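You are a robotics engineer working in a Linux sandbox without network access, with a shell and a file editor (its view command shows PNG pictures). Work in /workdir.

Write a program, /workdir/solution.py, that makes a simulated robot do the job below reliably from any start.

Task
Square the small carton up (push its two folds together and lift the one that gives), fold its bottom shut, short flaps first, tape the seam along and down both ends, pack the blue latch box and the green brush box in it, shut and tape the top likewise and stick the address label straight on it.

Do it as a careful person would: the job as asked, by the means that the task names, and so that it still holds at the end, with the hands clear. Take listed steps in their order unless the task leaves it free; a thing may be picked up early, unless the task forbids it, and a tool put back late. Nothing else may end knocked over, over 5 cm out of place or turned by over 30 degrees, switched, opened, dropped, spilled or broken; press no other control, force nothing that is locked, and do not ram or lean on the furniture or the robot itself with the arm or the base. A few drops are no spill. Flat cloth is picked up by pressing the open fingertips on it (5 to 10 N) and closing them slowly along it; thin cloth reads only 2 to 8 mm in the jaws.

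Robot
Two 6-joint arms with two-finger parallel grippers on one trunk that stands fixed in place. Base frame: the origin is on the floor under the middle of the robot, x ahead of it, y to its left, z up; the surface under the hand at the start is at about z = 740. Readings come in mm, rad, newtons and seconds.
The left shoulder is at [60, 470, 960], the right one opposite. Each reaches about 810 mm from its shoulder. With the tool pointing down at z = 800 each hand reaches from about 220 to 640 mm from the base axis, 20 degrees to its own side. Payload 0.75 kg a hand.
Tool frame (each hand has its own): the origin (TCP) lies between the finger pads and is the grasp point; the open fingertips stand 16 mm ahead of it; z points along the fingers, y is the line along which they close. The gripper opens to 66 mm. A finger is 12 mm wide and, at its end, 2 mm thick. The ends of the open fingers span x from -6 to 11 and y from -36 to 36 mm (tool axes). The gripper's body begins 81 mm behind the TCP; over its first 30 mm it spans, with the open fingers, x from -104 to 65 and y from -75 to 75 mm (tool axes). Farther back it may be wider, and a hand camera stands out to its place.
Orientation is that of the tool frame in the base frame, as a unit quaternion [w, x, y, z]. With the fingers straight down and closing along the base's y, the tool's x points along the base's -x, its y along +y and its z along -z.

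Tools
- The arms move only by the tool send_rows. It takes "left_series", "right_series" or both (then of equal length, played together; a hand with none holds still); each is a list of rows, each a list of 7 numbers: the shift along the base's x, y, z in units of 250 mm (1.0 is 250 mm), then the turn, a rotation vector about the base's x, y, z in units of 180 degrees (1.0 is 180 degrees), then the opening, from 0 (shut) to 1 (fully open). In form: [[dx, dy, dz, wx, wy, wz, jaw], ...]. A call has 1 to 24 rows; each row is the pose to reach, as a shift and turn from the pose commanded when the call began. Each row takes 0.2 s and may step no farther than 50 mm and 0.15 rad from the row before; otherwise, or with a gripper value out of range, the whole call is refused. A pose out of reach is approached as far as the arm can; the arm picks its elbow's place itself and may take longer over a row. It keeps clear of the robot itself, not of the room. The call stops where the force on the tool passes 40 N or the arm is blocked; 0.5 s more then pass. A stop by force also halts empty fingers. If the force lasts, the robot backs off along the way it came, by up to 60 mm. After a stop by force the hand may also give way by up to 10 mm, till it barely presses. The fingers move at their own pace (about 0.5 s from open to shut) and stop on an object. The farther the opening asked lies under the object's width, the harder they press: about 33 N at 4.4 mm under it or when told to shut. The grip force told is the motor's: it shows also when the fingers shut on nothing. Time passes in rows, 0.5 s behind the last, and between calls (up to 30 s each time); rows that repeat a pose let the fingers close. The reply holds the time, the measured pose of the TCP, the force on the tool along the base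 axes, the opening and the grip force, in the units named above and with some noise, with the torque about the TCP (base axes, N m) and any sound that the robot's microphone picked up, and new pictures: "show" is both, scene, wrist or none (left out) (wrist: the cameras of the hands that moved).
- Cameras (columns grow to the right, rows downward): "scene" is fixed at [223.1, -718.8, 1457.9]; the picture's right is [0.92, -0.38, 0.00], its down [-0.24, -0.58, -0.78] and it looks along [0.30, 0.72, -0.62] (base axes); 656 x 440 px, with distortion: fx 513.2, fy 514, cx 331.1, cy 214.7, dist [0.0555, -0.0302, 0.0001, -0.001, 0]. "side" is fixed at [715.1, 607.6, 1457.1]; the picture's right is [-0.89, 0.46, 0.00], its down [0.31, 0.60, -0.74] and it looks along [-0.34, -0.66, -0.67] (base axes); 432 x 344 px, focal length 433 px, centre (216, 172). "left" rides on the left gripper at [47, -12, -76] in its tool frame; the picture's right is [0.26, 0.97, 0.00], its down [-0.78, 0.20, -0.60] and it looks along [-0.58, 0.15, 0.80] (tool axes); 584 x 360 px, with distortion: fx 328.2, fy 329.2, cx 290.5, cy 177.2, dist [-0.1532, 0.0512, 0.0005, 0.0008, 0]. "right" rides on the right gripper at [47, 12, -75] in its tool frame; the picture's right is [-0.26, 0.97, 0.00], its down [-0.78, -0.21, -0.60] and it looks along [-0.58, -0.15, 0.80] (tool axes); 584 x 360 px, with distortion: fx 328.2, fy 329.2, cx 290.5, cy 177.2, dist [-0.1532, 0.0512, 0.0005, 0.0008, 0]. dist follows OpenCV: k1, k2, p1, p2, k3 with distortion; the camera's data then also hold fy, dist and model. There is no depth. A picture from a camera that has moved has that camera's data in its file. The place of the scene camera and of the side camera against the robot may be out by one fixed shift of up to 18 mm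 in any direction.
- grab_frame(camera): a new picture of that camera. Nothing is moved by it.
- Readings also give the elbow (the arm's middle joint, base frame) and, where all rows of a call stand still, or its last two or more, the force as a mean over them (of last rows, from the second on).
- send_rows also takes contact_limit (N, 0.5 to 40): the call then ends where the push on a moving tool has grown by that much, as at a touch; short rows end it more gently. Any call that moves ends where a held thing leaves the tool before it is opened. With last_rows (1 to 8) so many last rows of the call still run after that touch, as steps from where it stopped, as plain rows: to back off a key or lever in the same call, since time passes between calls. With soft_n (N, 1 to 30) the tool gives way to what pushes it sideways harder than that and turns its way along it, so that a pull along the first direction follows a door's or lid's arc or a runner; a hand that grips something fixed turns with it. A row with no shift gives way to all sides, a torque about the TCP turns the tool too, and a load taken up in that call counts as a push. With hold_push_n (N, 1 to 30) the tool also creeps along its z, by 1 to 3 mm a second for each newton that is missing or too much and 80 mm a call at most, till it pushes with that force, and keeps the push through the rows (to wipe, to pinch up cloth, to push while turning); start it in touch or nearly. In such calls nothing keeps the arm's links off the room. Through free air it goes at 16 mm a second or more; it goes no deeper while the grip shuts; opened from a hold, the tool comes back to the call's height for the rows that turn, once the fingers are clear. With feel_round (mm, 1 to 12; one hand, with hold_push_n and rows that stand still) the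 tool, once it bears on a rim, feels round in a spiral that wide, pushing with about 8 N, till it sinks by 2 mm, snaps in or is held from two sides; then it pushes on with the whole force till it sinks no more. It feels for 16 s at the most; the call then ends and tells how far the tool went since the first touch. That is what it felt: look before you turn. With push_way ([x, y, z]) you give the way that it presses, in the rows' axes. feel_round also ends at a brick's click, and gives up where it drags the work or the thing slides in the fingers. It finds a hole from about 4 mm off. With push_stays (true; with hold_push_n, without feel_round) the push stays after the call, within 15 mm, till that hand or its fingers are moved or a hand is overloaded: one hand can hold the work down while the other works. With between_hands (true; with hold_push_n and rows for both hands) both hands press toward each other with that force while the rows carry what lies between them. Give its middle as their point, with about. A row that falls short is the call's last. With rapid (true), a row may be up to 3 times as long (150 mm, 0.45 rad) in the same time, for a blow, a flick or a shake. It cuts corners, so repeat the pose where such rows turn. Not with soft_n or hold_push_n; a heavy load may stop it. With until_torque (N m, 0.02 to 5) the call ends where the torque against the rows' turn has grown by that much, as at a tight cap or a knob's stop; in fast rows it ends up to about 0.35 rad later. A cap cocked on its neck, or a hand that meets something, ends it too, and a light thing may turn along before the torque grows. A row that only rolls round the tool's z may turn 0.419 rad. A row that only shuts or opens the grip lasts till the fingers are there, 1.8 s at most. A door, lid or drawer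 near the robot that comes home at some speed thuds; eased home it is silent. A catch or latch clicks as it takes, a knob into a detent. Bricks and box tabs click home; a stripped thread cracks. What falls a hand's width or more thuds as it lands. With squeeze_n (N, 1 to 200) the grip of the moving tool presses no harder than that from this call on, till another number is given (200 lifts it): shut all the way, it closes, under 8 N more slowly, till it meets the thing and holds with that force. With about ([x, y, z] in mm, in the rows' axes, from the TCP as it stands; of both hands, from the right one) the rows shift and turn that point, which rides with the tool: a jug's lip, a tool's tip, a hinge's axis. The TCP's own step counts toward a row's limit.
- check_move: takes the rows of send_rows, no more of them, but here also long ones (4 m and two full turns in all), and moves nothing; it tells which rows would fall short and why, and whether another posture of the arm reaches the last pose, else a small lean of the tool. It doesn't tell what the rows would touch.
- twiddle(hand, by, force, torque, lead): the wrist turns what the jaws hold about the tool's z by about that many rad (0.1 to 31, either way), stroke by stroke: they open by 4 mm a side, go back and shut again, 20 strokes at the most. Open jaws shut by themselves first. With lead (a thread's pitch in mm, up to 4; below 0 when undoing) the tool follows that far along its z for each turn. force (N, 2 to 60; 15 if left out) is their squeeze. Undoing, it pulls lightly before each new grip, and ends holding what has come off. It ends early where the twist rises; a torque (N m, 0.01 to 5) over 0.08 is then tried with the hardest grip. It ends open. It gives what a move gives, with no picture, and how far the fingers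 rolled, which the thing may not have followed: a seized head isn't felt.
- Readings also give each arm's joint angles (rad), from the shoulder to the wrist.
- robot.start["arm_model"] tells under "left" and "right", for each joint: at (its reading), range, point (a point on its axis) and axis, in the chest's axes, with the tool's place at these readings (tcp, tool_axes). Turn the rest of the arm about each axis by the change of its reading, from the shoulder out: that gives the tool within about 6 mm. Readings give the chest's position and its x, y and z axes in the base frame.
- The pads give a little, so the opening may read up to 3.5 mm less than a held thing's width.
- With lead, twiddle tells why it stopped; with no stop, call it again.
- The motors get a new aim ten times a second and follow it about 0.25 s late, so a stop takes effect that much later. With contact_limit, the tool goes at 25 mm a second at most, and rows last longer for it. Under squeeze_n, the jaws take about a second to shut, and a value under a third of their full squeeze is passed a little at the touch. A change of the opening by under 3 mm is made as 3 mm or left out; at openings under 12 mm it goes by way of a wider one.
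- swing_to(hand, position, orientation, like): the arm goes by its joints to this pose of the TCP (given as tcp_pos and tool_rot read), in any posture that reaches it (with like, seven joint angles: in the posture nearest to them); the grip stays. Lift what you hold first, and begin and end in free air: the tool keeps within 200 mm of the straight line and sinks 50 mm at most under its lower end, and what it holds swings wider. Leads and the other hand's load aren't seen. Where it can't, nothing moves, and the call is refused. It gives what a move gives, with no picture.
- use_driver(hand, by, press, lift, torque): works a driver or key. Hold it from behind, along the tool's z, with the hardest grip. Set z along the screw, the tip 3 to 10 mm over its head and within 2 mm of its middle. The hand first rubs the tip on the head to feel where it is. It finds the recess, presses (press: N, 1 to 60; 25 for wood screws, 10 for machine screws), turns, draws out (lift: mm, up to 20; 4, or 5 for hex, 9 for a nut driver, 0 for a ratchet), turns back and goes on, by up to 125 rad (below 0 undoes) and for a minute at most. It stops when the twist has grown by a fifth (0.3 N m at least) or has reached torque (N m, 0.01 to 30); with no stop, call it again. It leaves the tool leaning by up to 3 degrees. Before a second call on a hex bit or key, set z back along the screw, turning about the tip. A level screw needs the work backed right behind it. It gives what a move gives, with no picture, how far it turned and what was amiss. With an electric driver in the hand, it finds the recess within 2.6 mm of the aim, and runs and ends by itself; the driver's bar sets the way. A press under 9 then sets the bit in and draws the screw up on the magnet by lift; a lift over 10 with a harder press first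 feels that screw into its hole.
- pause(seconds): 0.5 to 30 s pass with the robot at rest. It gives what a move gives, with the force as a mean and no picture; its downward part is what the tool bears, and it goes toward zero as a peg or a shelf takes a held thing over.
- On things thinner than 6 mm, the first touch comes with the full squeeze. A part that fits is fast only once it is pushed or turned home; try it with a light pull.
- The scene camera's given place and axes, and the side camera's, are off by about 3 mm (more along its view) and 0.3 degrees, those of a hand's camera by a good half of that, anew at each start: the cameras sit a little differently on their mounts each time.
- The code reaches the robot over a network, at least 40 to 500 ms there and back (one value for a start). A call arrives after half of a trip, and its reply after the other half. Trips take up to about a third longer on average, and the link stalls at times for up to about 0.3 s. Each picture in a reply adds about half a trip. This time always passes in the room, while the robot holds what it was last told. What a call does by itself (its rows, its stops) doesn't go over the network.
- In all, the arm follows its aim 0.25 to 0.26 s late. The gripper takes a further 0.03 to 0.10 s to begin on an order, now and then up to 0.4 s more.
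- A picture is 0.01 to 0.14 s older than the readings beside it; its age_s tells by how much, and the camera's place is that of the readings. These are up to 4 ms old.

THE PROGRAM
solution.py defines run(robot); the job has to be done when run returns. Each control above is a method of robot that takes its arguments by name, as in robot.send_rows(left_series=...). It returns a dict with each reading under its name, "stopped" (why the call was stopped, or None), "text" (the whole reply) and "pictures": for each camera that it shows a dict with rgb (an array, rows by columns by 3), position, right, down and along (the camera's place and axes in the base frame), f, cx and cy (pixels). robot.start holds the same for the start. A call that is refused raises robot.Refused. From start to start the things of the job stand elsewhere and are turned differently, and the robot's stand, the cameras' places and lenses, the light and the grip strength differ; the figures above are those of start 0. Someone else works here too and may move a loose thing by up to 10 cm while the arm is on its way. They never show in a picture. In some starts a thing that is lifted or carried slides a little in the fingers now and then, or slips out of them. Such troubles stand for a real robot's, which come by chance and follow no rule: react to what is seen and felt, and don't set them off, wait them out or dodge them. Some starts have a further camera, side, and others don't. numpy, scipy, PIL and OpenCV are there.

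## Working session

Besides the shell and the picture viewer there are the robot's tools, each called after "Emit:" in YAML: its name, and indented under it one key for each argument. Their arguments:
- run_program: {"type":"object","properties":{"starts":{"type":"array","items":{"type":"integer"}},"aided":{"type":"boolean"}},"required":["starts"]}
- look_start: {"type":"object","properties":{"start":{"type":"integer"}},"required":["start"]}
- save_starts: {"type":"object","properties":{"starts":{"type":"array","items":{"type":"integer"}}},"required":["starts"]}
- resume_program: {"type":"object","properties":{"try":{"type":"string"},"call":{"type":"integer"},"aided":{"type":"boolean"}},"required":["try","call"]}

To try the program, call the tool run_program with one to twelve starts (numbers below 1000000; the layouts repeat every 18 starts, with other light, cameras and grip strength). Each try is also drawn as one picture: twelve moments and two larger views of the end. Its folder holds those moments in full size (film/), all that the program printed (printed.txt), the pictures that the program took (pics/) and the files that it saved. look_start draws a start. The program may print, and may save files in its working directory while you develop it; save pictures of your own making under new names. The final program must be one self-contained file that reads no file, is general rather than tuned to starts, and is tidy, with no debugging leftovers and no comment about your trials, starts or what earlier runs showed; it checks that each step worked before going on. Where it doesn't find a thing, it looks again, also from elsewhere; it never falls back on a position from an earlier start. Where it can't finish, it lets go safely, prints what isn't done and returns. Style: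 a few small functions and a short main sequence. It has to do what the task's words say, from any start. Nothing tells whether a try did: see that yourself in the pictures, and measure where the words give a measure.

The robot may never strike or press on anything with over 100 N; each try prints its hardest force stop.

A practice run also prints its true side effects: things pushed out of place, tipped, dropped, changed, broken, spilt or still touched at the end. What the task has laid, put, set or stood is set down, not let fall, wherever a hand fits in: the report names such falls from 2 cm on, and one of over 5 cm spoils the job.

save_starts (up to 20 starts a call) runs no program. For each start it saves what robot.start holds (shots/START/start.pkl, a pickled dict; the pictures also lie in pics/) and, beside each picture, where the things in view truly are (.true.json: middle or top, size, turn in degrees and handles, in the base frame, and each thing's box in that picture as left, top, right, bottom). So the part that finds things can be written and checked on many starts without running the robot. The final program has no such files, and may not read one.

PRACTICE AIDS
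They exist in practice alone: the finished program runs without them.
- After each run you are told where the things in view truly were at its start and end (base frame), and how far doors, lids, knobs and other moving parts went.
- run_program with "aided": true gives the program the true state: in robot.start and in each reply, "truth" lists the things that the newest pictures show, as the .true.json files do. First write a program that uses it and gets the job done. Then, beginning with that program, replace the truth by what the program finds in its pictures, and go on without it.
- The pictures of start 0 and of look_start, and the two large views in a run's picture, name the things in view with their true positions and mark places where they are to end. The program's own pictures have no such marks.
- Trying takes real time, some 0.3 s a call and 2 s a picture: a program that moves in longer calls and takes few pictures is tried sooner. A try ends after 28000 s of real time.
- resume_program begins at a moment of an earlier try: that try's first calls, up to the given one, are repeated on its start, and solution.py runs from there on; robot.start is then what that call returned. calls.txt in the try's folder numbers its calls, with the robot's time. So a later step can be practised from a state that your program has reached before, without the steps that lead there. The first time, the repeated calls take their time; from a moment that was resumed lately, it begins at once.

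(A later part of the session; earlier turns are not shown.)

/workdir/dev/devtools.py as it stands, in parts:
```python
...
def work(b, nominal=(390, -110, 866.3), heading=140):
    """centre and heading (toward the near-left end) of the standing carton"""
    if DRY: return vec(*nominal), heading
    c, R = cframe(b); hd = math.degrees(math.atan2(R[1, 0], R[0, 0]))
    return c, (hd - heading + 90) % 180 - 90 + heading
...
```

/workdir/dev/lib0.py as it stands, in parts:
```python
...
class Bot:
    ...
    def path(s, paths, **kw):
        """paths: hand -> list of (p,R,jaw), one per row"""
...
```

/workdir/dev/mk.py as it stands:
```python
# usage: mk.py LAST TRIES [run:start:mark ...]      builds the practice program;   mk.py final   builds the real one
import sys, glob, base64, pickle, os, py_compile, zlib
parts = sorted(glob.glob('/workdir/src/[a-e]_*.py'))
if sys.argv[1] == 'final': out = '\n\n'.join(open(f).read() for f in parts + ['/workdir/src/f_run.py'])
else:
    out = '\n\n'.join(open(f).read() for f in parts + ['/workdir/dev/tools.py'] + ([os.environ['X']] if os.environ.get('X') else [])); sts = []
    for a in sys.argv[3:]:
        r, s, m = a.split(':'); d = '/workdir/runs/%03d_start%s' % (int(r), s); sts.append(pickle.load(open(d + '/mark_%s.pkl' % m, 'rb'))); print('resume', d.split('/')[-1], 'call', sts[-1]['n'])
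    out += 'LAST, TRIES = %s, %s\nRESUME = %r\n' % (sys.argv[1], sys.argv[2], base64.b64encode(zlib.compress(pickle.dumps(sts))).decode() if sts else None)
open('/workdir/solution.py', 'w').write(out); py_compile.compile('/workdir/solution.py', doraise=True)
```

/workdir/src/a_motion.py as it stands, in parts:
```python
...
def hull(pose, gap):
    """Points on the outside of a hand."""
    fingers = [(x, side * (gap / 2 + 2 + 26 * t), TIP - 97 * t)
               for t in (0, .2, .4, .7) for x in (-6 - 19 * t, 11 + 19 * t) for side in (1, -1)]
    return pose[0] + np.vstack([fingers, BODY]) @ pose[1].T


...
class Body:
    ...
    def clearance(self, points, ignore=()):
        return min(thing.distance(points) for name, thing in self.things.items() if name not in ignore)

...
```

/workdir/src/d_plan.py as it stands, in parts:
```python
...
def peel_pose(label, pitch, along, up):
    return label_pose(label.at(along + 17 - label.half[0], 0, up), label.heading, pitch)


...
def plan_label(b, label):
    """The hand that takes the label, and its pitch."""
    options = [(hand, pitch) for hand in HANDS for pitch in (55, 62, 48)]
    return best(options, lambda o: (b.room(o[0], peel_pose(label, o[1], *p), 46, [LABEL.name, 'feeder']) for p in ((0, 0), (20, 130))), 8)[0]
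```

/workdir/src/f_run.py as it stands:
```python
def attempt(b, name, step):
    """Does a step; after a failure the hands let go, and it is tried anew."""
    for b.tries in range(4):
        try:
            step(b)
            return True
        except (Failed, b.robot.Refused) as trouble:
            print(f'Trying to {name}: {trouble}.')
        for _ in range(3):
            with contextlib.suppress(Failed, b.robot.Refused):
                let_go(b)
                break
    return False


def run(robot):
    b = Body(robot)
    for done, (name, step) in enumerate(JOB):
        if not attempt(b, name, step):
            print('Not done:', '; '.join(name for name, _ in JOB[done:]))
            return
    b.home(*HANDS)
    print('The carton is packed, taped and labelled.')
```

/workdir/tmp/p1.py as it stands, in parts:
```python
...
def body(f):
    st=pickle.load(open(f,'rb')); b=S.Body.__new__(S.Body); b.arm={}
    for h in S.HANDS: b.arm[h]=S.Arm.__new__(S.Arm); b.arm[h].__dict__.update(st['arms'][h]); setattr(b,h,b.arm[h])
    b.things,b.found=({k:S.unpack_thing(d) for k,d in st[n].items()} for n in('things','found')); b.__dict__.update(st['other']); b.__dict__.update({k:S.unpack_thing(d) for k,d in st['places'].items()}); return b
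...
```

```bash
cd /workdir && cat tmp/p7.py; cat tmp/p1.py; cat dev/all.sh; ls runs | tail -15; cat dev/lg.sh
```

```text
import sys; sys.path.insert(0,'tmp'); from p1 import *
import numpy as np
for f in sorted(glob.glob('runs/060_start*/mark_14.pkl')+glob.glob('runs/058_start*/mark_14.pkl'),key=lambda f:int(f.split('start')[1].split('/')[0])%18):
    b=body(f); l=b.found['label']; s=int(f.split('start')[1].split('/')[0])
    out=[]
    for h in S.HANDS:
      for pitch in (48,55,62,70):
        P=[S.peel_pose(l,pitch,*p) for p in ((-30,0),(0,0),(20,130))]
        out.append('%3.0f/%3.0f'%(min(S.ease(h,p) for p in P),min(b.clearance(S.hull(p,46),['label','feeder']) for p in P)))
      out.append('|')
    print('L%2d'%(s%18),s,l.place.round(),b.found['carton'].place.round(),S.plan_label(b,l),*out)
import sys,glob,pickle,time,types; sys.path.insert(0,'dev')
from off import *
src=open('dev/tools.py').read(); exec(src[src.index('def pack_thing'):src.index('def mark')],S.__dict__)
def body(f):
    st=pickle.load(open(f,'rb')); b=S.Body.__new__(S.Body); b.arm={}
    for h in S.HANDS: b.arm[h]=S.Arm.__new__(S.Arm); b.arm[h].__dict__.update(st['arms'][h]); setattr(b,h,b.arm[h])
    b.things,b.found=({k:S.unpack_thing(d) for k,d in st[n].items()} for n in('things','found')); b.__dict__.update(st['other']); b.__dict__.update({k:S.unpack_thing(d) for k,d in st['places'].items()}); return b
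if __name__=='__main__':
  for f in sorted(glob.glob('runs/05[78]_start*/mark_2.pkl'),key=lambda f:int(f.split('start')[1].split('/')[0])%18):
    b=body(f); c=b.found[S.CARTON]; m=min(S.squaring_margins(b,c)); s=int(f.split('start')[1].split('/')[0])
    if m>12: continue
    t=time.time(); g,r=S.plan_squaring(b,c); t1=time.time(); w=S.plan_sliding(b,c,g); t2=time.time()
    def cl(way): 
        P=np.vstack([np.linspace(a.place,d.place,9) for a,d in zip(way,way[1:])]); 
        return min((b.things[n].distance(S.bounds(c.to(p)).points(30)),n) for p in P for n in b.things if n!=S.CARTON)
    print('L%d'%(s%18),s,'m%.0f->%.0f'%(m,r),c.place.round(),(w[1].place-c.place).round(),(g.place-c.place).round(),'here %.0f %s'%cl([c,c]),'| straight %.0f %s'%cl([c,g]),'| via %.0f %s'%cl(w),'%.1fs %.1fs'%(t1-t,t2-t1))
cd /workdir; timeout 560 python3 dev/fake.py $1 > tmp/d1.txt 2>&1 & timeout 560 python3 dev/fake.py $2 > tmp/d2.txt 2>&1; wait; cat tmp/d1.txt tmp/d2.txt
059_start85
059_start87
059_start90
060_start100
060_start102
060_start103
060_start105
060_start107
060_start108
060_start92
060_start93
060_start94
060_start95
060_start96
060_start97
# lg.sh run start from_mark to_mark [regex]
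awk -v a="$3" -v b="$4" 'BEGIN{on=(a==0)} /^== mark/{on=($3>=a && $3<b)} on' /workdir/runs/$(printf %03d $1)_start$2/log.txt | grep -v " t \(look\|calibration_views\|sweep\|survey\|let_go\)" | grep -E "${5:-.}" | sed 's/ t\[[^]]*\]//; s/ b\[0 [0?] [0?] [0?]\]//; s/ z-1$//; s/ z\[-\?0\.[01][0-9]\?, \(1.0\|0.99\), -\?0.0\]//; s/, / /g; s/'"'"'//g' | cut -c1-${W:-170}
```

```bash
cd /workdir && cat src/b_sight.py
```

```text
# ---------------------------------------------------------------- the things' shapes

LONG, WIDE, FLAP, BOARD = 220., 150., 76., 3.5
HINGE = (50.7, 46.7)                     # of the long and of the short flaps, from the carton's middle
ON_FLAPS, ON_BOTTOM = TABLE + 126.3, TABLE + 52.3    # height of the middle of a standing carton
CUBE = grid((0, 1), (0, 1), (0, 1))
EDGES = np.array([(a, a | bit) for a in range(8) for bit in (1, 2, 4) if not a & bit])


def slab(corner, *sides):
    return corner + CUBE @ np.array(sides)


def cuboid(x, y, z):
    return slab(vec(x[0], y[0], z[0]), (x[1] - x[0]) * X, (y[1] - y[0]) * Y, (z[1] - z[0]) * Z)


def panels(corner_angle, bends, under):
    """Walls and flaps round the carton's middle, long and short in turn; the upper flaps have bends of their own."""
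    side = WIDE * flat(corner_angle)
    corners = [-LONG / 2 * X - side / 2, LONG / 2 * X - side / 2, LONG / 2 * X + side / 2, -LONG / 2 * X + side / 2]
    for i, (a, b) in enumerate(zip(corners, corners[1:] + corners[:1])):
        along, half = unit(b - a), HINGE[i % 2]
        out = np.cross(along, Z)
        yield slab(a - half * Z, b - a, 2 * half * Z, BOARD * out)
        for up, bend in ((Z, bends[i]), (-Z, under)):
            c, s, _ = flat(bend)
            yield slab(a + 3 * along + half * up, b - a - 6 * along, FLAP * (c * up - s * out), BOARD * (c * out + s * up))


def lying(corner_angle):
    """The carton on its front wall, round the middle of that wall; its length points to the fold that rises."""
    solids = np.array(list(panels(corner_angle, (0, 0, 0, 0), 0))) + WIDE / 2 * flat(corner_angle)
    return solids[..., [0, 2, 1]] + (TABLE + BOARD) * Z


def standing(level):
    def shape(corner_angle=90, *bends):
        return np.array(list(panels(corner_angle, bends or (0, 0, 0, 0), 0 if level == ON_FLAPS else 90))) + level * Z
    return shape


def plain(length, width, low, high):
    return lambda: cuboid((-length / 2, length / 2), (-width / 2, width / 2), (low, high))[None]


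def tape_gun():
    """Handle and roll, round the roller; the length points from the handle to the roller."""
    roll = [cuboid((-53, 53), (-10.5, 10.5), (745, 793)) @ rot(Z, a) + vec(-104, 59, 0) for a in np.arange(8) * 22.5]
    return np.array(roll + [cuboid((-295, -172), (23, 43), (754, 784))])


def held_gun():
    """The same round the middle of the roller, with the tape that runs from the roll round the roller."""
    roller = [cuboid((-12, 12), (-5, 5), (-24, 24)) @ rot(Z, a) for a in np.arange(4) * 45]
    return np.vstack([tape_gun() - 769 * Z, roller, [slab(vec(-113, 6, -24), vec(111, -18, 0), Y, 48 * Z)]])


def toppled(roll, rise):
    """The gun rolled about its length, with its roller's end raised."""
    solids = (tape_gun() - 769 * Z) @ (rot(Y, -rise) @ rot(X, roll)).T
    return solids + (TABLE - solids[..., 2].min()) * Z


def leaflet():
    return slab(vec(-210, -96, TABLE), 420 * X, vec(0, 135, 265), Y)[None]


def placed(solids, x, y, heading):
    return solids @ rz(math.radians(heading)).T + vec(x, y, 0)


def made(kind, place, angles=()):
    """A thing of a kind at an x, y and heading; the angles are the further numbers of its shape."""
    return Thing((*place[:2], kind.level), place[2], np.ptp(kind.shape(*angles), axis=(0, 1)) / 2, kind, angles)


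def solids_of(thing):
    return placed(thing.kind.shape(*thing.angles), *thing.place)


def bounds(thing):
    solids = thing.kind.shape(*thing.angles)
    return Thing(placed(solids.min(axis=(0, 1)) + thing.half, *thing.place), thing.heading, thing.half)


CARTON = 'carton'
FLAP_STATES = [(90, long, right, long, left) for long, right, left in
               ((0, 0, 0), (-40, 0, 0), (-40, 92, 0), (-40, 0, 92), (-40, 92, 92), (52, 92, 92), (90, 90, 90))]
Kind = collections.namedtuple('Kind', 'name colours shape level distance states outline like', defaults=[(), 130, ()])
BLUE = Kind('blue box', 'blue/table tan', plain(95, 50, TABLE, TABLE + 40), TABLE + 20, 240)
GREEN = Kind('green box', 'green/table tan', plain(85, 45, TABLE, TABLE + 32), TABLE + 16, 240)
LABEL = Kind('label', 'paper/table grey tan', plain(114, 76, 814.6, 815), 815, 240, like=['leaflet'])
STUCK = Kind('stuck label', 'white/tan orange', plain(114, 76, ON_BOTTOM + 52.4, ON_BOTTOM + 52.8), ON_BOTTOM + 52.6, 300)
GUN = Kind('tape gun', 'yellow orange tan/table', tape_gun, TABLE + 29, 340, outline=280, like=['leaflet', CARTON])
OVERTURNED = GUN._replace(shape=lambda: toppled(180, -3))
ON_ROLL, ON_ROLLER = GUN._replace(shape=lambda: toppled(-90, 21)), GUN._replace(shape=lambda: toppled(90, 0))
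HELD_GUN = 'yellow orange tan/table grey white'
LEAFLET = Kind('leaflet', 'white/table grey', leaflet, TABLE, 450)
LYING = Kind(CARTON, 'tan/table', lying, TABLE + BOARD, 430, [(2,), (30,), (60,), (90,), (120,)], 500)
INVERTED = Kind(CARTON, 'tan orange/table grey', standing(ON_FLAPS), ON_FLAPS, 400, FLAP_STATES, 500)
UPRIGHT = Kind(CARTON, 'tan orange/table grey', standing(ON_BOTTOM), ON_BOTTOM, 400, FLAP_STATES, 500)


# ---------------------------------------------------------------- pictures

COLOURS = {'table': (-0.27, 0.13), 'grey': (-0.08, -0.03), 'tan': (0.11, -0.25), 'blue': (-0.62, 0.48),
           'green': (-0.65, -0.33), 'yellow': (0.16, -0.95), 'orange': (0.33, -0.7)}    # log(R/G), log(B/G)
SIZE, FOCAL = (680, 420), 328.
FINGER = np.vstack([grid((-6, 11), (0, 2), [TIP]), grid((-36, 30), (0, 30), [-72])])


class View:
    """A picture of a hand's camera, undistorted and sorted by colour."""

    def __init__(self, arm, picture):
        R = axes_of(picture) @ arm.lens[1].T
        self.arm, self.askew = arm, np.zeros(6)
        self.q = inverse(arm.hand, (picture['position'] - R @ arm.lens[0], R), arm.q, REACH + 2)
        self.aim()
        own = np.array([[picture['f'], 0, picture['cx']], [0, picture['fy'], picture['cy']], [0, 0, 1]])
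        new = np.array([[FOCAL, 0, SIZE[0] / 2], [0, FOCAL, SIZE[1] / 2], [0, 0, 1]])
        maps = cv2.initUndistortRectifyMap(own, vec(*picture['dist']), None, new, SIZE, cv2.CV_32FC1)
        smooth = cv2.GaussianBlur(np.float32(picture['rgb']) + 8, (0, 0), 0.8)
        rgb = cv2.remap(smooth, *maps, cv2.INTER_LINEAR, borderValue=(np.nan,) * 3)
        p, R = forward(arm.hand, self.q + arm.offset)
        fingers = self.draw([p + (FINGER + arm.gap / 2 * Y) * (1, side, 1) @ R.T for side in (1, -1)])
        self.free = np.isfinite(rgb[..., 0]) & (cv2.dilate(fingers, np.ones((11, 11))) == 0)
        self.rgb = np.nan_to_num(rgb, nan=8)
        tint = np.log(self.rgb[..., ::2] / self.rgb[..., 1:2])
        table = self.free & (np.linalg.norm(tint - COLOURS['table'], axis=2) < 0.13) & (self.rgb[..., 1] > 55)
        if table.sum() > 5000:
            arm.casts.append([*np.median(tint[table], axis=0) - COLOURS['table'], np.percentile(self.rgb[table][:, 1], 70)])
        *cast, level = np.median(arm.casts or [(0, 0, 130)], axis=0)
        tint, self.bright = tint - cast, self.rgb[..., 1] / level
        kind = np.argmin([np.linalg.norm(tint - c, axis=2) for c in COLOURS.values()], axis=0)
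        kind[(self.bright > 0.7) & (tint[..., 1] > 0.29)] = list(COLOURS).index('blue')    # a sheen makes it paler
        self.shows = {name: self.free & (kind == i) for i, name in enumerate(COLOURS)}
        self.shows['white'] = self.shows['grey'] & (self.bright > 0.85)
        self.shows['grey'] &= ~self.shows['white'] & (self.rgb[..., 1] > 24)
        for name in ('blue', 'green'):
            self.fill(name)
        self.shows['paper'] = (self.shows['white'] | self.shows['grey']) & patches(self.shows['white'])    # print and shadows too

    def fill(self, colour):
        """Gives the stickers and print on a box the colour of the box."""
        mask = patches(self.shows[colour])
        for name in ('table', 'grey', 'white', 'tan'):
            self.shows[name] &= ~mask
        self.shows[colour] |= self.free & mask

    def aim(self):
        """Works out where the camera truly was."""
        p, R = forward(self.arm.hand, self.q + self.arm.offset)
        askew = self.arm.askew + self.askew
        self.place, self.axes = p + R @ (self.arm.lens[0] + askew[:3]), R @ self.arm.lens[1] @ turn(askew[3:])

    def project(self, points):
        local = (points - self.place) @ self.axes
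        return FOCAL * local[..., :2] / np.maximum(local[..., 2:], 10) + np.divide(SIZE, 2)

    def draw(self, solids):
        mask = np.zeros(SIZE[::-1], np.uint8)
        for corners in self.project(np.array(solids)):
            cv2.fillConvexPoly(mask, cv2.convexHull(np.int32(np.round(corners * 8))), 1, shift=3)
        return mask

    def evidence(self, colours):
        """For colours given as 'own/background': 1 where the picture shows the former, -1 for the latter, else 0."""
        own, background = (sum(self.shows[c] for c in part.split()) for part in colours.split('/'))
        return np.float32(own - background)

    def edges(self, solids, evidence, reach):
        """Points of the solids' outline (as corners and weights), its normals and where the picture shows it."""
        corners = solids.reshape(-1, 3)
        ends = (8 * np.arange(len(solids))[:, None, None] + EDGES).reshape(-1, 2)
        counts = (np.linalg.norm(corners[ends[:, 0]] - corners[ends[:, 1]], axis=1) / 7).astype(int)
        share = np.concatenate([(np.arange(n) + 0.5) / n for n in counts if n])[:, None]
        ends = np.repeat(ends, counts, axis=0)
        a, b = corners[ends[:, 0]], corners[ends[:, 1]]
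        pixels = self.project(a + share * (b - a))
        normals = (self.project(a + (share + 0.01) * (b - a)) - pixels)[:, ::-1] * (1, -1)
        normals /= np.linalg.norm(normals, axis=1, keepdims=True) + 1e-9
        mask = self.draw(solids)
        normals *= (sample(mask, pixels - 1.8 * normals) - sample(mask, pixels + 1.8 * normals))[:, None]
        on = np.flatnonzero(normals.any(axis=1))
        run = np.arange(-reach - 5, reach + 5.1, 0.5)
        total = np.cumsum(sample(evidence, pixels[on, None] + run[:, None] * normals[on, None], 1), axis=1)
        step = (2 * total[:, 10:-10] - total[:, :-20] - total[:, 20:]) / 10
        best = (step - 0.2 * np.abs(run[10:-10]) / reach).argmax(axis=1) if len(on) else on
        found = step[np.arange(len(on)), best] > 1.4
        on, out = on[found], run[10 + best[found], None] + 0.25
        return ends[on], share[on], normals[on], pixels[on] + out * normals[on]

    def misfit(self, solids, edges):
        ends, share, normals, seen = edges
        a, b = solids.reshape(-1, 3)[ends.T]
        return ((self.project(a + share * (b - a)) - seen) * normals).sum(axis=1)


def patches(mask):
    """The convex hulls of a mask's larger patches."""
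    hulls = np.zeros(SIZE[::-1], np.uint8)
    for contour in cv2.findContours(np.uint8(mask), cv2.RETR_EXTERNAL, cv2.CHAIN_APPROX_SIMPLE)[0]:
        if cv2.contourArea(contour) > 100:
            cv2.fillConvexPoly(hulls, cv2.convexHull(contour), 1)
    return hulls > 0


def sample(image, pixels, order=0):
    return map_coordinates(image, [pixels[..., 1], pixels[..., 0]], order=order, output=np.float32)


def fit(views, colours, shape, guess, spread, reaches=(25, 12, 6)):
    """The numbers, near the guess, with which shape lies on the edges in the pictures."""
    evidence, x = [view.evidence(colours) for view in views], np.zeros(len(guess))
    for reach in reaches:
        solids = shape(guess + x * spread)
        edges = [view.edges(solids, e, reach) for view, e in zip(views, evidence)]

        def residuals(x):
            solids = shape(guess + x * spread)
            r = np.concatenate([view.misfit(solids, e) for view, e in zip(views, edges)]) / (reach / 4)
            return np.r_[np.sign(r) * np.sqrt(np.log1p(r * r)) * 0.7, x]

        x = least_squares(residuals, x, max_nfev=8).x
    shape(guess + x * spread)
    return guess + x * spread


def hunt(views, colours, solids, xs, ys, headings):
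    """The place on a grid at which the solids' points fall on their colours and those round them do not."""
    middles = solids.mean(axis=1, keepdims=True)
    inner = (0.55 * solids[:, None] + 0.35 * solids[:, :, None] + 0.1 * middles[:, None]).reshape(-1, 3)
    inner = inner[np.random.default_rng(0).permutation(len(inner))[:120]]
    low, high = solids.min(axis=(0, 1)), solids.max(axis=(0, 1))
    rim = np.array([low + (high - low) * (a, b, 1) + (2 * a - 1, 2 * b - 1, 0) * vec(20, 20, 0)
                    for a, b in grid(*[np.linspace(0, 1, 5)] * 2) if a in (0, 1) or b in (0, 1)])
    places, scores = grid(xs, ys, [0])[:, None], np.zeros((len(headings), len(xs) * len(ys)))
    for view in views:
        evidence = view.evidence(colours)
        for score, heading in zip(scores, headings):
            inside, outside = (sample(evidence, view.project(places + placed(p, 0, 0, heading))) for p in (inner, rim))
            score += inside.mean(axis=1) - np.maximum(outside, 0).mean(axis=1)
    h, i = np.unravel_index(scores.argmax(), scores.shape)
    return vec(*places[i, 0, :2], headings[h])


def agreement(views, colours, solids):
    """How well the pictures show the solids (1 at best), and how many mm of their outline they confirm."""
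    inside, confirmed = [], 0
    for view in views:
        evidence = view.evidence(colours)
        inside.append(evidence[view.draw(solids) > 0])
        confirmed += 7 * (np.abs(view.misfit(solids, view.edges(solids, evidence, 4))) < 2.5).sum()
    inside = np.concatenate(inside)
    return inside.sum() / (np.abs(inside).sum() + 200), confirmed


def spill(views, colours, solids):
    """The share of a band round the solids that has their own colour."""
    band = []
    for view in views:
        near, far = (cv2.dilate(view.draw(solids), np.ones((n, n))) for n in (7, 23))
        band.append(view.evidence(colours)[(far > near) & view.free])
    return np.mean(np.concatenate([*band, [0]]) > 0)


def table_edges(views):
    """Where the table begins in front of the robot, and where it ends on the left: a sharp step with no table beyond."""
    def edge(run, points):
        votes, voters = 0, 20
        for view in views:
            images = np.log(view.rgb[..., 1]), 1. * view.free, 1. * (view.shows['table'] & (view.bright > 0.5))
            shade, free, table = (sample(image, view.project(points)).reshape(len(run), -1) for image in images)
            step = np.abs(shade[:-4] - shade[2:-2]) > 0.15
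            votes = votes + (step * table[:-4] * free[2:-2] - 0.25 * table[4:]).sum(axis=1)
            voters = voters + free[2:-2].sum(axis=1)
        return run[1 + (votes / voters).argmax()]

    xs, ys = np.arange(400, 150, -4), np.arange(100, 600, 4)
    front = edge(xs, grid(xs, range(-300, 200, 10), [TABLE]))
    return front, edge(ys, grid(ys, range(front + 20, 640, 10), [TABLE])[:, [1, 0, 2]])
```

```bash
cd /workdir && cat > tmp/p8.py <<'EOF'
import sys; sys.path.insert(0,'tmp'); from p1 import *
import numpy as np
fs=sorted(glob.glob('runs/060_start*/mark_14.pkl')+glob.glob('runs/05[89]_start*/mark_14.pkl')+glob.glob('runs/057_start*/mark_14.pkl'),key=lambda f:int(f.split('start')[1].split('/')[0])%18)
for f in fs:
    b=body(f); l=b.found['label']; s=int(f.split('start')[1].split('/')[0]); c=b.found['carton']
    h,pitch=S.plan_label(b,l)
    out=[]
    for p in ((-45,60),(-30,0),(-20,0),(-20,15),(0,0),(20,130)):
        P=S.peel_pose(l,pitch,*p)
        out.append('%3.0f'%(b.clearance(S.hull(P,46),['label','feeder'])))
    print('L%2d'%(s%18),s,l.place.round(),c.place.round(),b.work.place.round(),b.packing.place.round(),h,pitch,*out)
EOF
python3 dev/mk.py 15 4; python3 tmp/p8.py; W=170 bash dev/lg.sh 60 92 14 15
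```

```text
L 0 108 [544. 239.  19.] [398. -97. 135.] [ 390. -105.  137.] [350. -35. 137.] left 55 113  89  96 103 110 189
L 0 90 [544. 239.  19.] [ 413. -111.  142.] [ 370. -105.  137.] [350. -35. 137.] left 55 123 100 107 115 121 203
L 0 72 [544. 236.  20.] [ 377. -109.  134.] [ 370. -115.  137.] [350. -35. 137.] left 55 123 101 108 117 124 198
L 1 91 [480. 232.  18.] [377. -98. 136.] [ 370. -105.  137.] [330. -35. 137.] left 55  98  61  68  75  84 180
L 2 92 [529. -45.  32.] [ 320. -119.  142.] [ 320. -115.  144.] [320.  -5. 144.] right 62  16  -8   2   2   6 108
L 3 93 [467. 247.   7.] [367. -99. 135.] [ 360. -105.  137.] [340. -55. 137.] left 55 124  93  94  99  99 189
L 3 75 [466. 249.   8.] [ 362. -101.  134.] [ 360. -105.  137.] [340. -55. 137.] left 55 123  94  96 102 102 193
L 4 94 [560. 143.  -4.] [ 394. -101.  135.] [ 390. -105.  137.] [390.  -5. 137.] left 55  93  47  52  62  64 168
L 5 95 [582. 212.   5.] [393. -98. 136.] [ 390. -105.  137.] [360. -35. 137.] left 55 121  99 105 112 118 198
L 6 96 [578. 149.   7.] [390. -99. 135.] [ 390. -105.  137.] [360. -35. 137.] left 55  86  57  64  72  79 166
L 6 78 [579. 150.   8.] [ 370. -111.  135.] [ 370. -115.  137.] [360. -35. 137.] left 55 100  79  87  93 100 182
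L 7 97 [450.  71. -12.] [ 334. -141.  140.] [ 330. -145.  144.] [310. -75. 144.] left 55  85  24  22  36  24 148
L 7 79 [448.  70. -13.] [ 333. -137.  142.] [ 330. -145.  144.] [310. -75. 144.] left 55  87  25  24  39  27 149
L 8 80 [635. 160.   5.] [ 374. -105.  135.] [ 370. -115.  137.] [360. -35. 137.] left 55 130 110 116 124 130 180
L 9 81 [579. 117.  25.] [ 372. -105.  134.] [ 370. -115.  137.] [360. -35. 137.] left 55  64  33  40  50  57 155
L10 100 [525.  49. -30.] [ 374. -111.  136.] [ 370. -115.  137.] [330. -45. 137.] left 55  82  21  21  36  24 144
L11 83 [599. 220. -15.] [ 373. -109.  135.] [ 370. -115.  137.] [360. -35. 137.] left 62 183 157 149 154 135 158
L12 102 [538.  31.   6.] [ 379. -108.  134.] [ 370. -115.  137.] [330. -35. 137.] left 55  41   5   5  20   5 127
L13 103 [548. 211.  -1.] [ 388. -101.  136.] [ 390. -105.  137.] [340. -35. 137.] left 55 115  87  92  98 105 194
L14 86 [574.  47. -23.] [372. -97. 135.] [ 370. -105.  137.] [360. -35. 137.] left 55  91  35  37  50  41 161
L15 105 [555. 214.  -0.] [392. -99. 137.] [ 390. -105.  137.] [350. -35. 137.] left 55 118  92  97 103 110 198
L15 87 [555. 217.  -1.] [ 376. -101.  136.] [ 370. -105.  137.] [350. -35. 137.] left 55 127 103 109 114 121 207
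L16 88 [542. 126.  11.] [ 370. -104.  134.] [ 370. -105.  137.] [350. -35. 137.] left 55  67  35  40  46  52 152
L17 107 [632.  77. -38.] [391. -98. 138.] [ 390. -105.  137.] [390. -15. 137.] left 55 123 100 101 104 102 178
L17 89 [632.  79. -38.] [393. -94. 137.] [ 390. -105.  137.] [390. -15. 137.] left 55 127  98  99 104 100 185
== mark 14 call 519 stick the label on
#520 1424s t peel_label:1863 L(309 370 998) e(-1 0 -2) F(0 0 -1) g66 R(309 -371 999) e(-2 -1 -1) F(0 0 -1) g66 w88 b[90 ? 90 90] c(326 -116 792) h143 z+1
#521 1430s t approach:825 R(456 -92 872) e(-1 -2 -3) F(2 3 0) g47 w88 b[90 ? 90 90] c(326 -116 792) h143 z+1
   SEE label guess (529 -45 32) -> [528.9 -44.5  31.1]  False 0.53 322 (true [537.0 -43.0 815.0] -59.0 0)
   SEE label guess (529 -45 32) -> [528.9 -44.5  31.1]  False 0.53 322 (true [537.0 -43.0 815.0] -59.0 0)
   SEE label guess (539 -65 24) -> [541.4 -66.1  29. ]  False 0.37 189 (true [537.0 -43.0 815.0] -59.0 0)
#524 1434s m approach:834 R(455 -91 934) e(-2 -2 -1) F(-3 -2 -2) g47 w88 b[90 ? 90 90] c(326 -116 792) h143 z+1
   SEE label guess (529 -45 32) -> [530.4 -45.   31.4]  False -0.17 420 (true [537.0 -43.0 815.0] -59.0 0)
   SEE label guess (569 -25 32) -> [571.9 -20.   30.4]  False -0.31 238 (true [537.0 -43.0 815.0] -59.0 0)
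   SEE label guess (529 -45 32) -> [531.6 -45.3  31.2]  False 0.51 686 (true [537.0 -43.0 815.0] -59.0 0)
   SEE label guess (529 -45 32) -> [531.6 -45.3  31.2]  False 0.51 686 (true [537.0 -43.0 815.0] -59.0 0)
   SEE label guess (529 -45 32) -> [531.1 -45.9  31.2]  False 0.64 686 (true [537.0 -43.0 815.0] -59.0 0)
   SEE label guess (529 -45 32) -> [531.1 -45.9  31.2]  False 0.64 686 (true [537.0 -43.0 815.0] -59.0 0)
FAILED stick the label on : the label is not to be seen as it should be
#532 1448s m let_go:1915 L(310 370 999) e(-1 0 -1) F(1 0 -1) g66 R(458 -49 1081) e(-2 -2 -2) F(1 0 0) g65 w88 b[90 ? 90 90] c(326 -116 792) h143 z+1
#533 1450s g let_go:1918 L(310 370 999) e(-1 0 -1) F(1 0 0) g66 w88 b[90 ? 90 90] c(326 -116 792) h143 z+1
#534 1452s m let_go:1919 L(302 373 1089) e(-2 0 -1) F(1 -1 0) g66 w88 b[90 ? 90 90] c(326 -116 792) h143 z+1
#536 1456s g let_go:1918 R(458 -49 1081) e(-2 -1 -2) F(0 0 0) g65 w88 b[90 ? 90 90] c(326 -116 792) h143 z+1
#537 1459s m let_go:1919 R(453 -67 1159) e(2 0 -8) F(8 7 5) g65 w88 b[90 ? ? 90] c(326 -116 792) h143 z+1
   SEE carton guess (320 -119 142) -> [ 320.4 -118.5  142.7] [ 92.3  89.   93.1 101.9  96.8] True 0.92 1764 w88 b[90 ? 90 90] c(326 -116 792) h143 z+1
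#543 1474s t peel_label:1863 L(309 370 997) e(-1 0 -3) F(-2 1 -3) g66 R(309 -371 997) e(-1 -1 -3) F(0 0 -2) g65 w88 b[90 ? 90 90] c(326 -116 792) h143 z+1
#544 1480s t approach:825 R(456 -92 870) e(0 -2 -5) F(-2 -2 -1) g45 w88 b[90 ? 90 90] c(326 -116 792) h143 z+1
   SEE label guess (529 -45 32) -> [528.8 -44.5  31.1]  False 0.55 294 (true [537.0 -43.0 815.0] -59.0 0)
   SEE label guess (529 -45 32) -> [528.8 -44.5  31.1]  False 0.55 294 (true [537.0 -43.0 815.0] -59.0 0)
   SEE label guess (529 -45 32) -> [528.8 -44.5  31.1]  False 0.55 294 (true [537.0 -43.0 815.0] -59.0 0)
#547 1484s m approach:834 R(456 -90 932) e(0 -1 -3) F(-1 0 -1) g45 w88 b[90 ? 90 90] c(326 -116 792) h143 z+1
   SEE label guess (529 -45 32) -> [530.8 -45.   31.3]  False 0.09 448 (true [537.0 -43.0 815.0] -59.0 0)
   SEE label guess (569 -25 32) -> [571.7 -20.5  30.5]  False -0.10 266 (true [537.0 -43.0 815.0] -59.0 0)
   SEE label guess (529 -45 32) -> [531.5 -45.   31.1]  False 0.59 714 (true [537.0 -43.0 815.0] -59.0 0)
   SEE label guess (529 -45 32) -> [531.5 -45.   31.1]  False 0.59 714 (true [537.0 -43.0 815.0] -59.0 0)
   SEE label guess (529 -45 32) -> [531.1 -45.7  31.3]  False 0.62 686 (true [537.0 -43.0 815.0] -59.0 0)
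   SEE label guess (529 -45 32) -> [531.1 -45.7  31.3]  False 0.62 686 (true [537.0 -43.0 815.0] -59.0 0)
FAILED stick the label on : the label is not to be seen as it should be
#555 1498s m let_go:1915 L(310 369 999) e(0 -1 -1) F(1 0 1) g66 R(458 -48 1082) e(-2 -1 0) F(4 4 4) g66 w88 b[90 ? 90 90] c(326 -116 792) h143 z+1
#556 1500s g let_go:1918 L(309 369 999) e(-1 -1 -1) F(1 0 0) g66 w88 b[90 ? 90 90] c(326 -116 792) h143 z+1
#557 1502s m let_go:1919 L(303 373 1088) e(-1 0 -1) F(0 0 -1) g66 w88 b[90 ? 90 90] c(326 -116 792) h143 z+1
#559 1506s g let_go:1918 R(458 -49 1081) e(-2 -1 -1) F(2 2 2) g66 w88 b[90 ? 90 90] c(326 -116 792) h143 z+1
#560 1509s m let_go:1919 R(450 -69 1166) e(-1 -2 -1) F(-6 -5 -6) g66 w88 b[90 ? ? ?] c(326 -116 792) h143 z+1
   SEE carton guess (320 -118 143) -> [ 320.2 -118.1  142.8] [ 92.7  85.3  93.1 101.9  93. ] True 0.92 1694 w88 b[90 ? 90 90] c(326 -116 792) h143 z+1
#566 1525s t peel_label:1863 L(308 372 999) e(-2 2 -1) F(1 0 0) g66 R(310 -371 997) e(0 -1 -3) F(2 -1 -2) g66 w88 b[90 ? 90 90] c(326 -116 792) h143 z+1
#567 1531s t approach:825 R(454 -90 871) e(-3 0 -4) F(0 -1 -2) g46 w88 b[90 ? 90 90] c(326 -116 792) h143 z+1
   SEE label guess (529 -45 32) -> [529.  -44.5  30.8]  False 0.62 315 (true [537.0 -43.0 815.0] -59.0 0)
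   SEE label guess (529 -45 32) -> [529.  -44.5  30.8]  False 0.62 315 (true [537.0 -43.0 815.0] -59.0 0)
   SEE label guess (529 -45 32) -> [529.  -44.5  30.8]  False 0.62 315 (true [537.0 -43.0 815.0] -59.0 0)
#571 1536s m approach:834 R(456 -90 935) e(-1 -1 0) F(-1 1 1) g46 w88 b[90 ? 90 90] c(326 -116 792) h143 z+1
   SEE label guess (529 -45 32) -> [530.8 -45.   31.3]  False -0.01 448 (true [537.0 -43.0 815.0] -59.0 0)
   SEE label guess (569 -25 32) -> [571.7 -20.3  30.9]  False -0.19 252 (true [537.0 -43.0 815.0] -59.0 0)
   SEE label guess (529 -45 32) -> [531.3 -45.3  30.9]  False 0.47 686 (true [537.0 -43.0 815.0] -59.0 0)
   SEE label guess (529 -45 32) -> [531.3 -45.3  30.9]  False 0.47 686 (true [537.0 -43.0 815.0] -59.0 0)
   SEE label guess (529 -45 32) -> [531.2 -45.5  31.2]  True 0.73 686 (true [537.0 -43.0 815.0] -59.0 0)
#578 1552s t approach:825 R(457 -93 867) e(-1 -4 -7) F(-1 -1 -2) g47 w88 b[90 ? 90 90] c(326 -116 792) h143 z+1
   SEE label guess (531 -46 31) -> [528.6 -44.6  31. ]  False 0.56 315 (true [537.0 -43.0 815.0] -59.0 0)
   SEE label guess (531 -46 31) -> [528.6 -44.6  31. ]  False 0.56 315 (true [537.0 -43.0 815.0] -59.0 0)
   SEE label guess (531 -46 31) -> [528.6 -44.6  31. ]  False 0.56 315 (true [537.0 -43.0 815.0] -59.0 0)
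#583 1559s m approach:834 R(457 -89 936) e(-2 0 1) F(-1 -1 -1) g47 w88 b[90 ? 90 90] c(326 -116 792) h143 z+1
   SEE label guess (531 -46 31) -> [530.8 -45.   31.1]  False -0.01 434 (true [537.0 -43.0 815.0] -59.0 0)
   SEE label guess (531 -46 31) -> [530.8 -45.   31.1]  False -0.01 434 (true [537.0 -43.0 815.0] -59.0 0)
   SEE label guess (531 -46 31) -> [531.4 -45.2  30.9]  False 0.32 644 (true [537.0 -43.0 815.0] -59.0 0)
   SEE label guess (531 -46 31) -> [531.4 -45.2  30.9]  False 0.32 644 (true [537.0 -43.0 815.0] -59.0 0)
   SEE label guess (531 -46 31) -> [531.2 -45.4  31.1]  True 0.73 672 (true [537.0 -43.0 815.0] -59.0 0)
#590 1575s t approach:825 R(458 -92 868) e(-1 -3 -7) F(1 0 -2) g45 w88 b[90 ? 90 90] c(326 -116 792) h143 z+1
   SEE label guess (531 -45 31) -> [528.7 -44.5  31. ]  False 0.54 280 (true [537.0 -43.0 815.0] -59.0 0)
   SEE label guess (531 -45 31) -> [528.7 -44.5  31. ]  False 0.54 280 (true [537.0 -43.0 815.0] -59.0 0)
   SEE label guess (531 -45 31) -> [528.7 -44.5  31. ]  False 0.54 280 (true [537.0 -43.0 815.0] -59.0 0)
#593 1579s m approach:834 R(459 -91 934) e(1 -2 -1) F(3 4 2) g45 w88 b[90 ? 90 90] c(326 -116 792) h143 z+1
   SEE label guess (531 -45 31) -> [531.  -45.2  31.2]  False 0.17 476 (true [537.0 -43.0 815.0] -59.0 0)
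   SEE label guess (531 -35 31) -> [531.1 -45.2  31.2]  False 0.17 476 (true [537.0 -43.0 815.0] -59.0 0)
   SEE label guess (531 -45 31) -> [531.6 -45.1  30.9]  False 0.64 714 (true [537.0 -43.0 815.0] -59.0 0)
   SEE label guess (531 -45 31) -> [531.6 -45.1  30.9]  False 0.64 714 (true [537.0 -43.0 815.0] -59.0 0)
   SEE label guess (531 -45 31) -> [531.3 -45.4  31. ]  True 0.74 672 (true [537.0 -43.0 815.0] -59.0 0)
#600 1594s t approach:825 R(456 -91 867) e(-2 -1 -8) F(0 0 -2) g45 w88 b[90 ? 90 90] c(326 -116 792) h143 z+1
   SEE label guess (531 -45 31) -> [529.1 -44.6  30.9]  True 0.67 329 (true [537.0 -43.0 815.0] -59.0 0)
#604 1600s m peel_label:1865 R(475 -73 840) e(5 7 25) F(2 4 15) g45 w88 b[90 ? 90 90] c(331 -110 802) h143 z[-0.0 -0.13 0.99]
#608 1607s m peel_label:1867 R(493 -51 831) e(-2 14 18) F(3 11 20) g44 w88 b[90 ? 90 90] c(344 -92 818) h142 z[-0.01 -0.41 0.91]
#609 1609s m peel_label:1868 R(492 -70 814) e(-2 -5 -7) F(-3 -1 7) g9 w88 b[90 ? 90 90] c(325 -119 792) h141 z+1
#610 1611s g peel_label:1869 R(492 -71 812) e(-3 -5 -10) F(-2 -1 5) g0 w88 b[90 ? 90 90] c(325 -119 792) h141 z+1
#611 1614s m peel_label:1871 R(498 -69 831) e(-5 -8 -24) F(1 0 0) g0 w88 b[90 ? 90 90] c(325 -119 792) h141 z+1
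#612 1617s m peel_label:1872 R(509 -61 921) e(-2 -5 -23) F(0 -1 -1) g0 w88 b[90 ? 90 90] c(325 -119 792) h141 z+1
#614 1628s t stick_label:1887 R(328 -173 956) e(-2 -3 -11) F(-2 -1 -2) g0 w88 b[90 ? 90 90] c(325 -119 792) h141 z+1
#615 1631s m stick_label:1888 R(316 -165 901) e(-3 -4 -11) F(-1 -1 -2) g0 w88 b[90 ? 90 90] c(325 -119 792) h141 z+1
#619 1640s m stick_label:1890 R(331 -170 851) e(1 -1 -2) F(2 1 -1) g0 w88 b[90 ? 90 90] c(325 -119 792) h141 z+1
#621 1646s t stick_label:1891 L(269 -126 913) e(-2 -1 -4) F(3 -7 0) g0 w88 b[90 ? 90 90] c(325 -119 792) h141 z+1
#623 1650s m dab:1879 L(266 -119 860) e(-2 3 -5) F(1 -2 0) g0 w88 b[90 ? 90 90] c(325 -119 792) h141 z+1
#624 1653s m dab:1880 L(266 -121 849) e(-1 1 2) F(-1 -1 10) g0 w88 b[90 ? 90 90] c(325 -121 792) h141 z+1
#625 1654s m lift:1883 L(266 -120 863) e(-1 2 -6) F(3 -7 1) g0 w88 b[90 ? 90 90] c(325 -121 792) h141 z+1
#626 1656s m dab:1879 L(287 -135 861) e(0 2 -4) F(1 -4 0) g0 w88 b[90 ? 90 90] c(325 -121 792) h141 z+1
#627 1658s m dab:1880 L(287 -136 849) e(0 1 3) F(-2 7 10) g0 w88 b[90 ? 90 90] c(326 -123 792) h141 z+1
#628 1660s m lift:1883 L(286 -135 865) e(-1 2 -3) F(-2 5 -2) g0 w88 b[90 ? 90 90] c(326 -123 792) h141 z+1
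#629 1662s m dab:1879 L(298 -145 863) e(-1 1 -2) F(-3 7 -1) g0 w88 b[90 ? 90 90] c(326 -123 792) h141 z+1
#630 1664s m dab:1880 L(299 -146 849) e(0 0 2) F(-2 0 9) g0 w88 b[90 ? 90 90] c(327 -124 792) h141 z+1
#631 1666s m stick_label:1897 R(331 -170 855) e(1 0 -1) F(2 1 0) g0 w88 b[90 ? 90 90] c(327 -124 792) h141 z+1
#632 1668s g stick_label:1898 R(331 -170 855) e(1 0 -1) F(1 0 -1) g10 w88 b[90 ? 90 90] c(327 -124 792) h141 z+1
#633 1671s m stick_label:1899 R(359 -192 857) e(0 -1 -2) F(-3 -1 -1) g10 w88 b[90 ? 90 90] c(327 -124 792) h141 z+1
#634 1673s m stick_label:1900 R(418 -239 905) e(0 -2 -2) F(-3 -1 0) g10 w88 b[90 ? 90 90] c(327 -124 792) h141 z+1
#635 1677s t stick_label:1901 R(310 -371 999) e(0 -1 -1) F(2 1 1) g66 w88 b[90 ? 90 90] c(327 -124 792) h141 z+1
#636 1679s m lift:1883 L(298 -145 862) e(-1 1 -6) F(4 -9 0) g0 w88 b[90 ? 90 90] c(326 -124 792) h141 z+1
#637 1681s m dab:1879 L(320 -160 863) e(1 1 -2) F(3 -6 1) g0 w88 b[90 ? 90 90] c(326 -124 792) h141 z+1
#638 1683s m dab:1880 L(319 -159 849) e(0 2 2) F(-4 10 8) g0 w88 b[90 ? 90 90] c(327 -126 792) h141 z+1
#639 1685s m lift:1883 L(319 -160 861) e(0 1 -8) F(4 -11 1) g0 w88 b[90 ? 90 90] c(327 -126 792) h141 z+1
#640 1687s m dab:1879 L(337 -174 860) e(0 1 -4) F(3 -6 0) g0 w88 b[90 ? 90 90] c(327 -126 792) h141 z+1
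#641 1689s m dab:1880 L(337 -175 849) e(0 0 2) F(-3 9 5) g0 w88 b[90 ? 90 90] c(328 -127 792) h141 z+1
#642 1692s m stick_label:1905 L(334 -169 910) e(-1 1 5) F(-4 9 -1) g0 w88 b[90 ? 90 90] c(327 -126 792) h141 z+1
   SEE stuck label guess (299 -146 143) -> [ 294.1 -159.5  150.2]  False -0.75 98 (true [537.0 -43.0 815.0] -59.0 0)
   SEE stuck label guess (189 -166 143) -> [ 188.2 -167.   141.3]  False 0.93 126 (true [537.0 -43.0 815.0] -59.0 0)
   SEE stuck label guess (299 -146 143) -> [ 299.  -146.   142.8]  False -0.97 0 (true [537.0 -43.0 815.0] -59.0 0)
   SEE stuck label guess (149 -216 90) -> [ 149.  -216.    90.3]  False 0.97 0 (true [537.0 -43.0 815.0] -59.0 0)
   SEE stuck label guess (299 -146 143) -> [ 297.2 -134.9  148.2]  False -0.28 140 (true [537.0 -43.0 815.0] -59.0 0)
   SEE stuck label guess (199 -286 60) -> [ 199.  -286.    60.3]  False 0.88 0 (true [537.0 -43.0 815.0] -59.0 0)
FAILED stick the label on : the stuck label is not to be seen as it should be
#650 1706s m let_go:1915 L(281 -61 1166) e(-1 0 -5) F(1 -3 1) g66 R(310 -371 999) e(0 -1 -1) F(0 -1 0) g66 w88 b[90 ? 90 90] c(327 -126 792) h141 z+1
#651 1708s g let_go:1918 L(281 -61 1166) e(-1 0 -4) F(1 -3 0) g66 w88 b[90 ? 90 90] c(327 -126 792) h141 z+1
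#652 1711s m let_go:1919 L(277 -34 1244) e(1 0 -5) F(4 -6 6) g66 w88 b[90 ? 90 90] c(327 -126 792) h141 z+1
#655 1720s g let_go:1918 R(310 -371 999) e(0 -1 -1) F(0 0 0) g66 w88 b[90 ? 90 90] c(327 -126 792) h141 z+1
#656 1722s m let_go:1919 R(301 -375 1088) e(-3 -2 -1) F(-1 -2 -1) g66 w88 b[90 ? 90 ?] c(327 -126 792) h141 z+1
   SEE carton guess (320 -118 143) -> [ 320.4 -128.   140. ] [ 92.7  85.8  93.1 100.   91.5] True 0.91 1673 w88 b[90 ? 90 90] c(327 -126 792) h141 z+1
#661 1734s t peel_label:1863 L(310 369 995) e(0 -1 -5) F(1 0 -1) g66 R(308 -371 997) e(-1 -1 -3) F(1 0 0) g66 w88 b[90 ? 90 90] c(327 -126 792) h141 z+1
#662 1740s t approach:825 R(456 -88 871) e(-1 0 -4) F(5 5 1) g47 w88 b[90 ? 90 90] c(327 -126 792) h141 z+1
   SEE label guess (529 -45 31) -> [528.7 -44.5  30.9]  False 0.61 315 (true [537.0 -43.0 815.0] -59.0 0)
   SEE label guess (529 -45 31) -> [528.7 -44.5  30.9]  False 0.61 315 (true [537.0 -43.0 815.0] -59.0 0)
   SEE label guess (529 -45 31) -> [528.7 -44.5  30.9]  False 0.61 315 (true [537.0 -43.0 815.0] -59.0 0)
#665 1744s m approach:834 R(456 -90 932) e(-1 -1 -3) F(1 2 0) g47 w88 b[90 ? 90 90] c(327 -126 792) h141 z+1
   SEE label guess (529 -45 31) -> [530.9 -45.2  31.2]  False 0.09 462 (true [537.0 -43.0 815.0] -59.0 0)
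   SEE label guess (569 -25 31) -> [571.9 -20.8  30.4]  False -0.10 266 (true [537.0 -43.0 815.0] -59.0 0)
   SEE label guess (529 -45 31) -> [531.5 -45.3  31. ]  False 0.40 658 (true [537.0 -43.0 815.0] -59.0 0)
   SEE label guess (529 -45 31) -> [531.5 -45.3  31. ]  False 0.40 658 (true [537.0 -43.0 815.0] -59.0 0)
   SEE label guess (529 -45 31) -> [530.8 -45.7  30.8]  True 0.72 672 (true [537.0 -43.0 815.0] -59.0 0)
#672 1759s t approach:825 R(456 -90 869) e(-1 -1 -6) F(0 2 -1) g46 w88 b[90 ? 90 90] c(327 -126 792) h141 z+1
   SEE label guess (531 -46 31) -> [528.9 -44.7  30.8]  True 0.70 315 (true [537.0 -43.0 815.0] -59.0 0)
#677 1766s m peel_label:1865 R(473 -77 828) e(4 3 13) F(1 1 5) g45 w88 b[90 ? 90 90] c(327 -126 792) h141 z+1
#681 1773s m peel_label:1867 R(490 -60 814) e(-4 5 2) F(1 5 10) g45 w88 b[90 ? 90 90] c(331 -122 800) h141 z[-0.0 -0.11 0.99]
#682 1775s m peel_label:1868 R(491 -67 813) e(-4 -2 -9) F(3 3 3) g12 w88 b[90 ? 90 90] c(328 -124 792) h141 z+1
#683 1777s g peel_label:1869 R(494 -65 824) e(-1 0 2) F(0 -2 10) g6 w88 b[90 ? 90 90] c(328 -124 792) h141 z+1
#684 1780s m peel_label:1871 R(498 -63 846) e(-4 -3 -8) F(-5 -5 -1) g0 w88 b[90 ? 90 90] c(328 -124 792) h141 z+1
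#685 1784s m peel_label:1872 R(509 -58 933) e(-3 -2 -12) F(-6 -6 -2) g0 w88 b[90 ? 90 90] c(328 -124 792) h141 z+1
#687 1795s t stick_label:1887 R(327 -182 959) e(-1 -1 -8) F(4 1 -1) g0 w88 b[90 ? 90 90] c(328 -124 792) h141 z+1
#688 1797s m stick_label:1888 R(312 -174 904) e(-4 -2 -7) F(-4 -1 -1) g0 w88 b[90 ? 90 90] c(328 -124 792) h141 z+1
#692 1806s m stick_label:1890 R(328 -180 853) e(0 0 -1) F(3 1 0) g0 w88 b[90 ? 90 90] c(329 -124 792) h142 z+1
#694 1812s t stick_label:1891 L(270 -131 913) e(-1 1 -3) F(0 -2 -1) g0 w88 b[90 ? 90 90] c(329 -124 792) h141 z+1
#698 1819s m dab:1879 L(266 -128 865) e(-2 1 0) F(1 -1 -1) g0 w88 b[90 ? 90 90] c(329 -124 792) h141 z+1
#699 1821s m dab:1880 L(265 -129 850) e(-2 0 3) F(-2 5 4) g0 w88 b[90 ? 90 90] c(329 -124 792) h141 z+1
#700 1823s m lift:1883 L(267 -130 868) e(0 -1 0) F(2 -6 0) g0 w88 b[90 ? 90 90] c(329 -124 792) h141 z+1
#701 1825s m dab:1879 L(286 -144 866) e(0 1 1) F(2 -3 -1) g0 w88 b[90 ? 90 90] c(329 -124 792) h141 z+1
#702 1827s m dab:1880 L(286 -144 850) e(0 1 3) F(1 -2 5) g0 w88 b[90 ? 90 90] c(329 -125 792) h141 z+1
#703 1829s m lift:1883 L(287 -146 870) e(1 -1 1) F(2 -4 0) g0 w88 b[90 ? 90 90] c(329 -124 792) h141 z+1
#704 1831s m dab:1879 L(298 -154 866) e(0 0 2) F(1 -2 -1) g0 w88 b[90 ? 90 90] c(329 -124 792) h141 z+1
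#705 1833s m dab:1880 L(299 -155 850) e(1 0 3) F(-1 2 8) g0 w88 b[90 ? 90 90] c(329 -125 792) h141 z+1
#706 1834s m stick_label:1897 R(328 -180 853) e(0 0 -2) F(-1 0 -1) g0 w88 b[90 ? 90 90] c(329 -125 792) h141 z+1
#707 1836s g stick_label:1898 R(327 -180 854) e(0 0 -2) F(-2 0 -1) g10 w88 b[90 ? 90 90] c(329 -125 792) h141 z+1
#708 1839s m stick_label:1899 R(356 -203 856) e(0 0 -2) F(5 2 -2) g10 w88 b[90 ? 90 90] c(329 -125 792) h141 z+1
#709 1842s m stick_label:1900 R(413 -253 905) e(1 -1 -1) F(5 1 0) g10 w88 b[90 ? 90 90] c(329 -125 792) h141 z+1
#710 1846s t stick_label:1901 R(308 -370 998) e(-2 0 -2) F(-2 0 -3) g66 w88 b[90 ? 90 90] c(329 -125 792) h141 z+1
#711 1847s m lift:1883 L(298 -156 867) e(0 -1 -1) F(3 -10 0) g0 w88 b[90 ? 90 90] c(329 -124 792) h141 z+1
#712 1849s m dab:1879 L(317 -171 866) e(0 0 1) F(3 -8 0) g0 w88 b[90 ? 90 90] c(329 -124 792) h141 z+1
#713 1852s m dab:1880 L(317 -171 850) e(0 0 3) F(2 -6 12) g0 w88 b[90 ? 90 90] c(329 -126 792) h141 z+1
#714 1854s m lift:1883 L(316 -170 871) e(-1 1 3) F(2 -5 0) g0 w88 b[90 ? 90 90] c(329 -126 792) h141 z+1
#715 1855s m dab:1879 L(333 -179 873) e(1 0 9) F(-4 10 -1) g0 w88 b[90 ? 90 90] c(329 -126 792) h141 z+1
#716 1858s m dab:1880 L(333 -181 850) e(0 0 4) F(0 -2 10) g0 w88 b[90 ? 90 90] c(329 -126 792) h141 z+1
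#717 1860s m stick_label:1905 L(329 -171 897) e(0 1 -6) F(4 -9 -1) g0 w88 b[90 ? 90 90] c(330 -126 792) h141 z+1
   SEE stuck label guess (298 -155 140) -> [ 292.1 -154.6  140.8]  True 0.97 504 (true [298.0 -152.0 845.0] 51.0 0)
#722 1875s t stick_label:1907 L(309 371 998) e(-1 1 -2) F(2 0 1) g66 w88 b[90 ? 90 90] c(330 -126 792) h141 z+1
```

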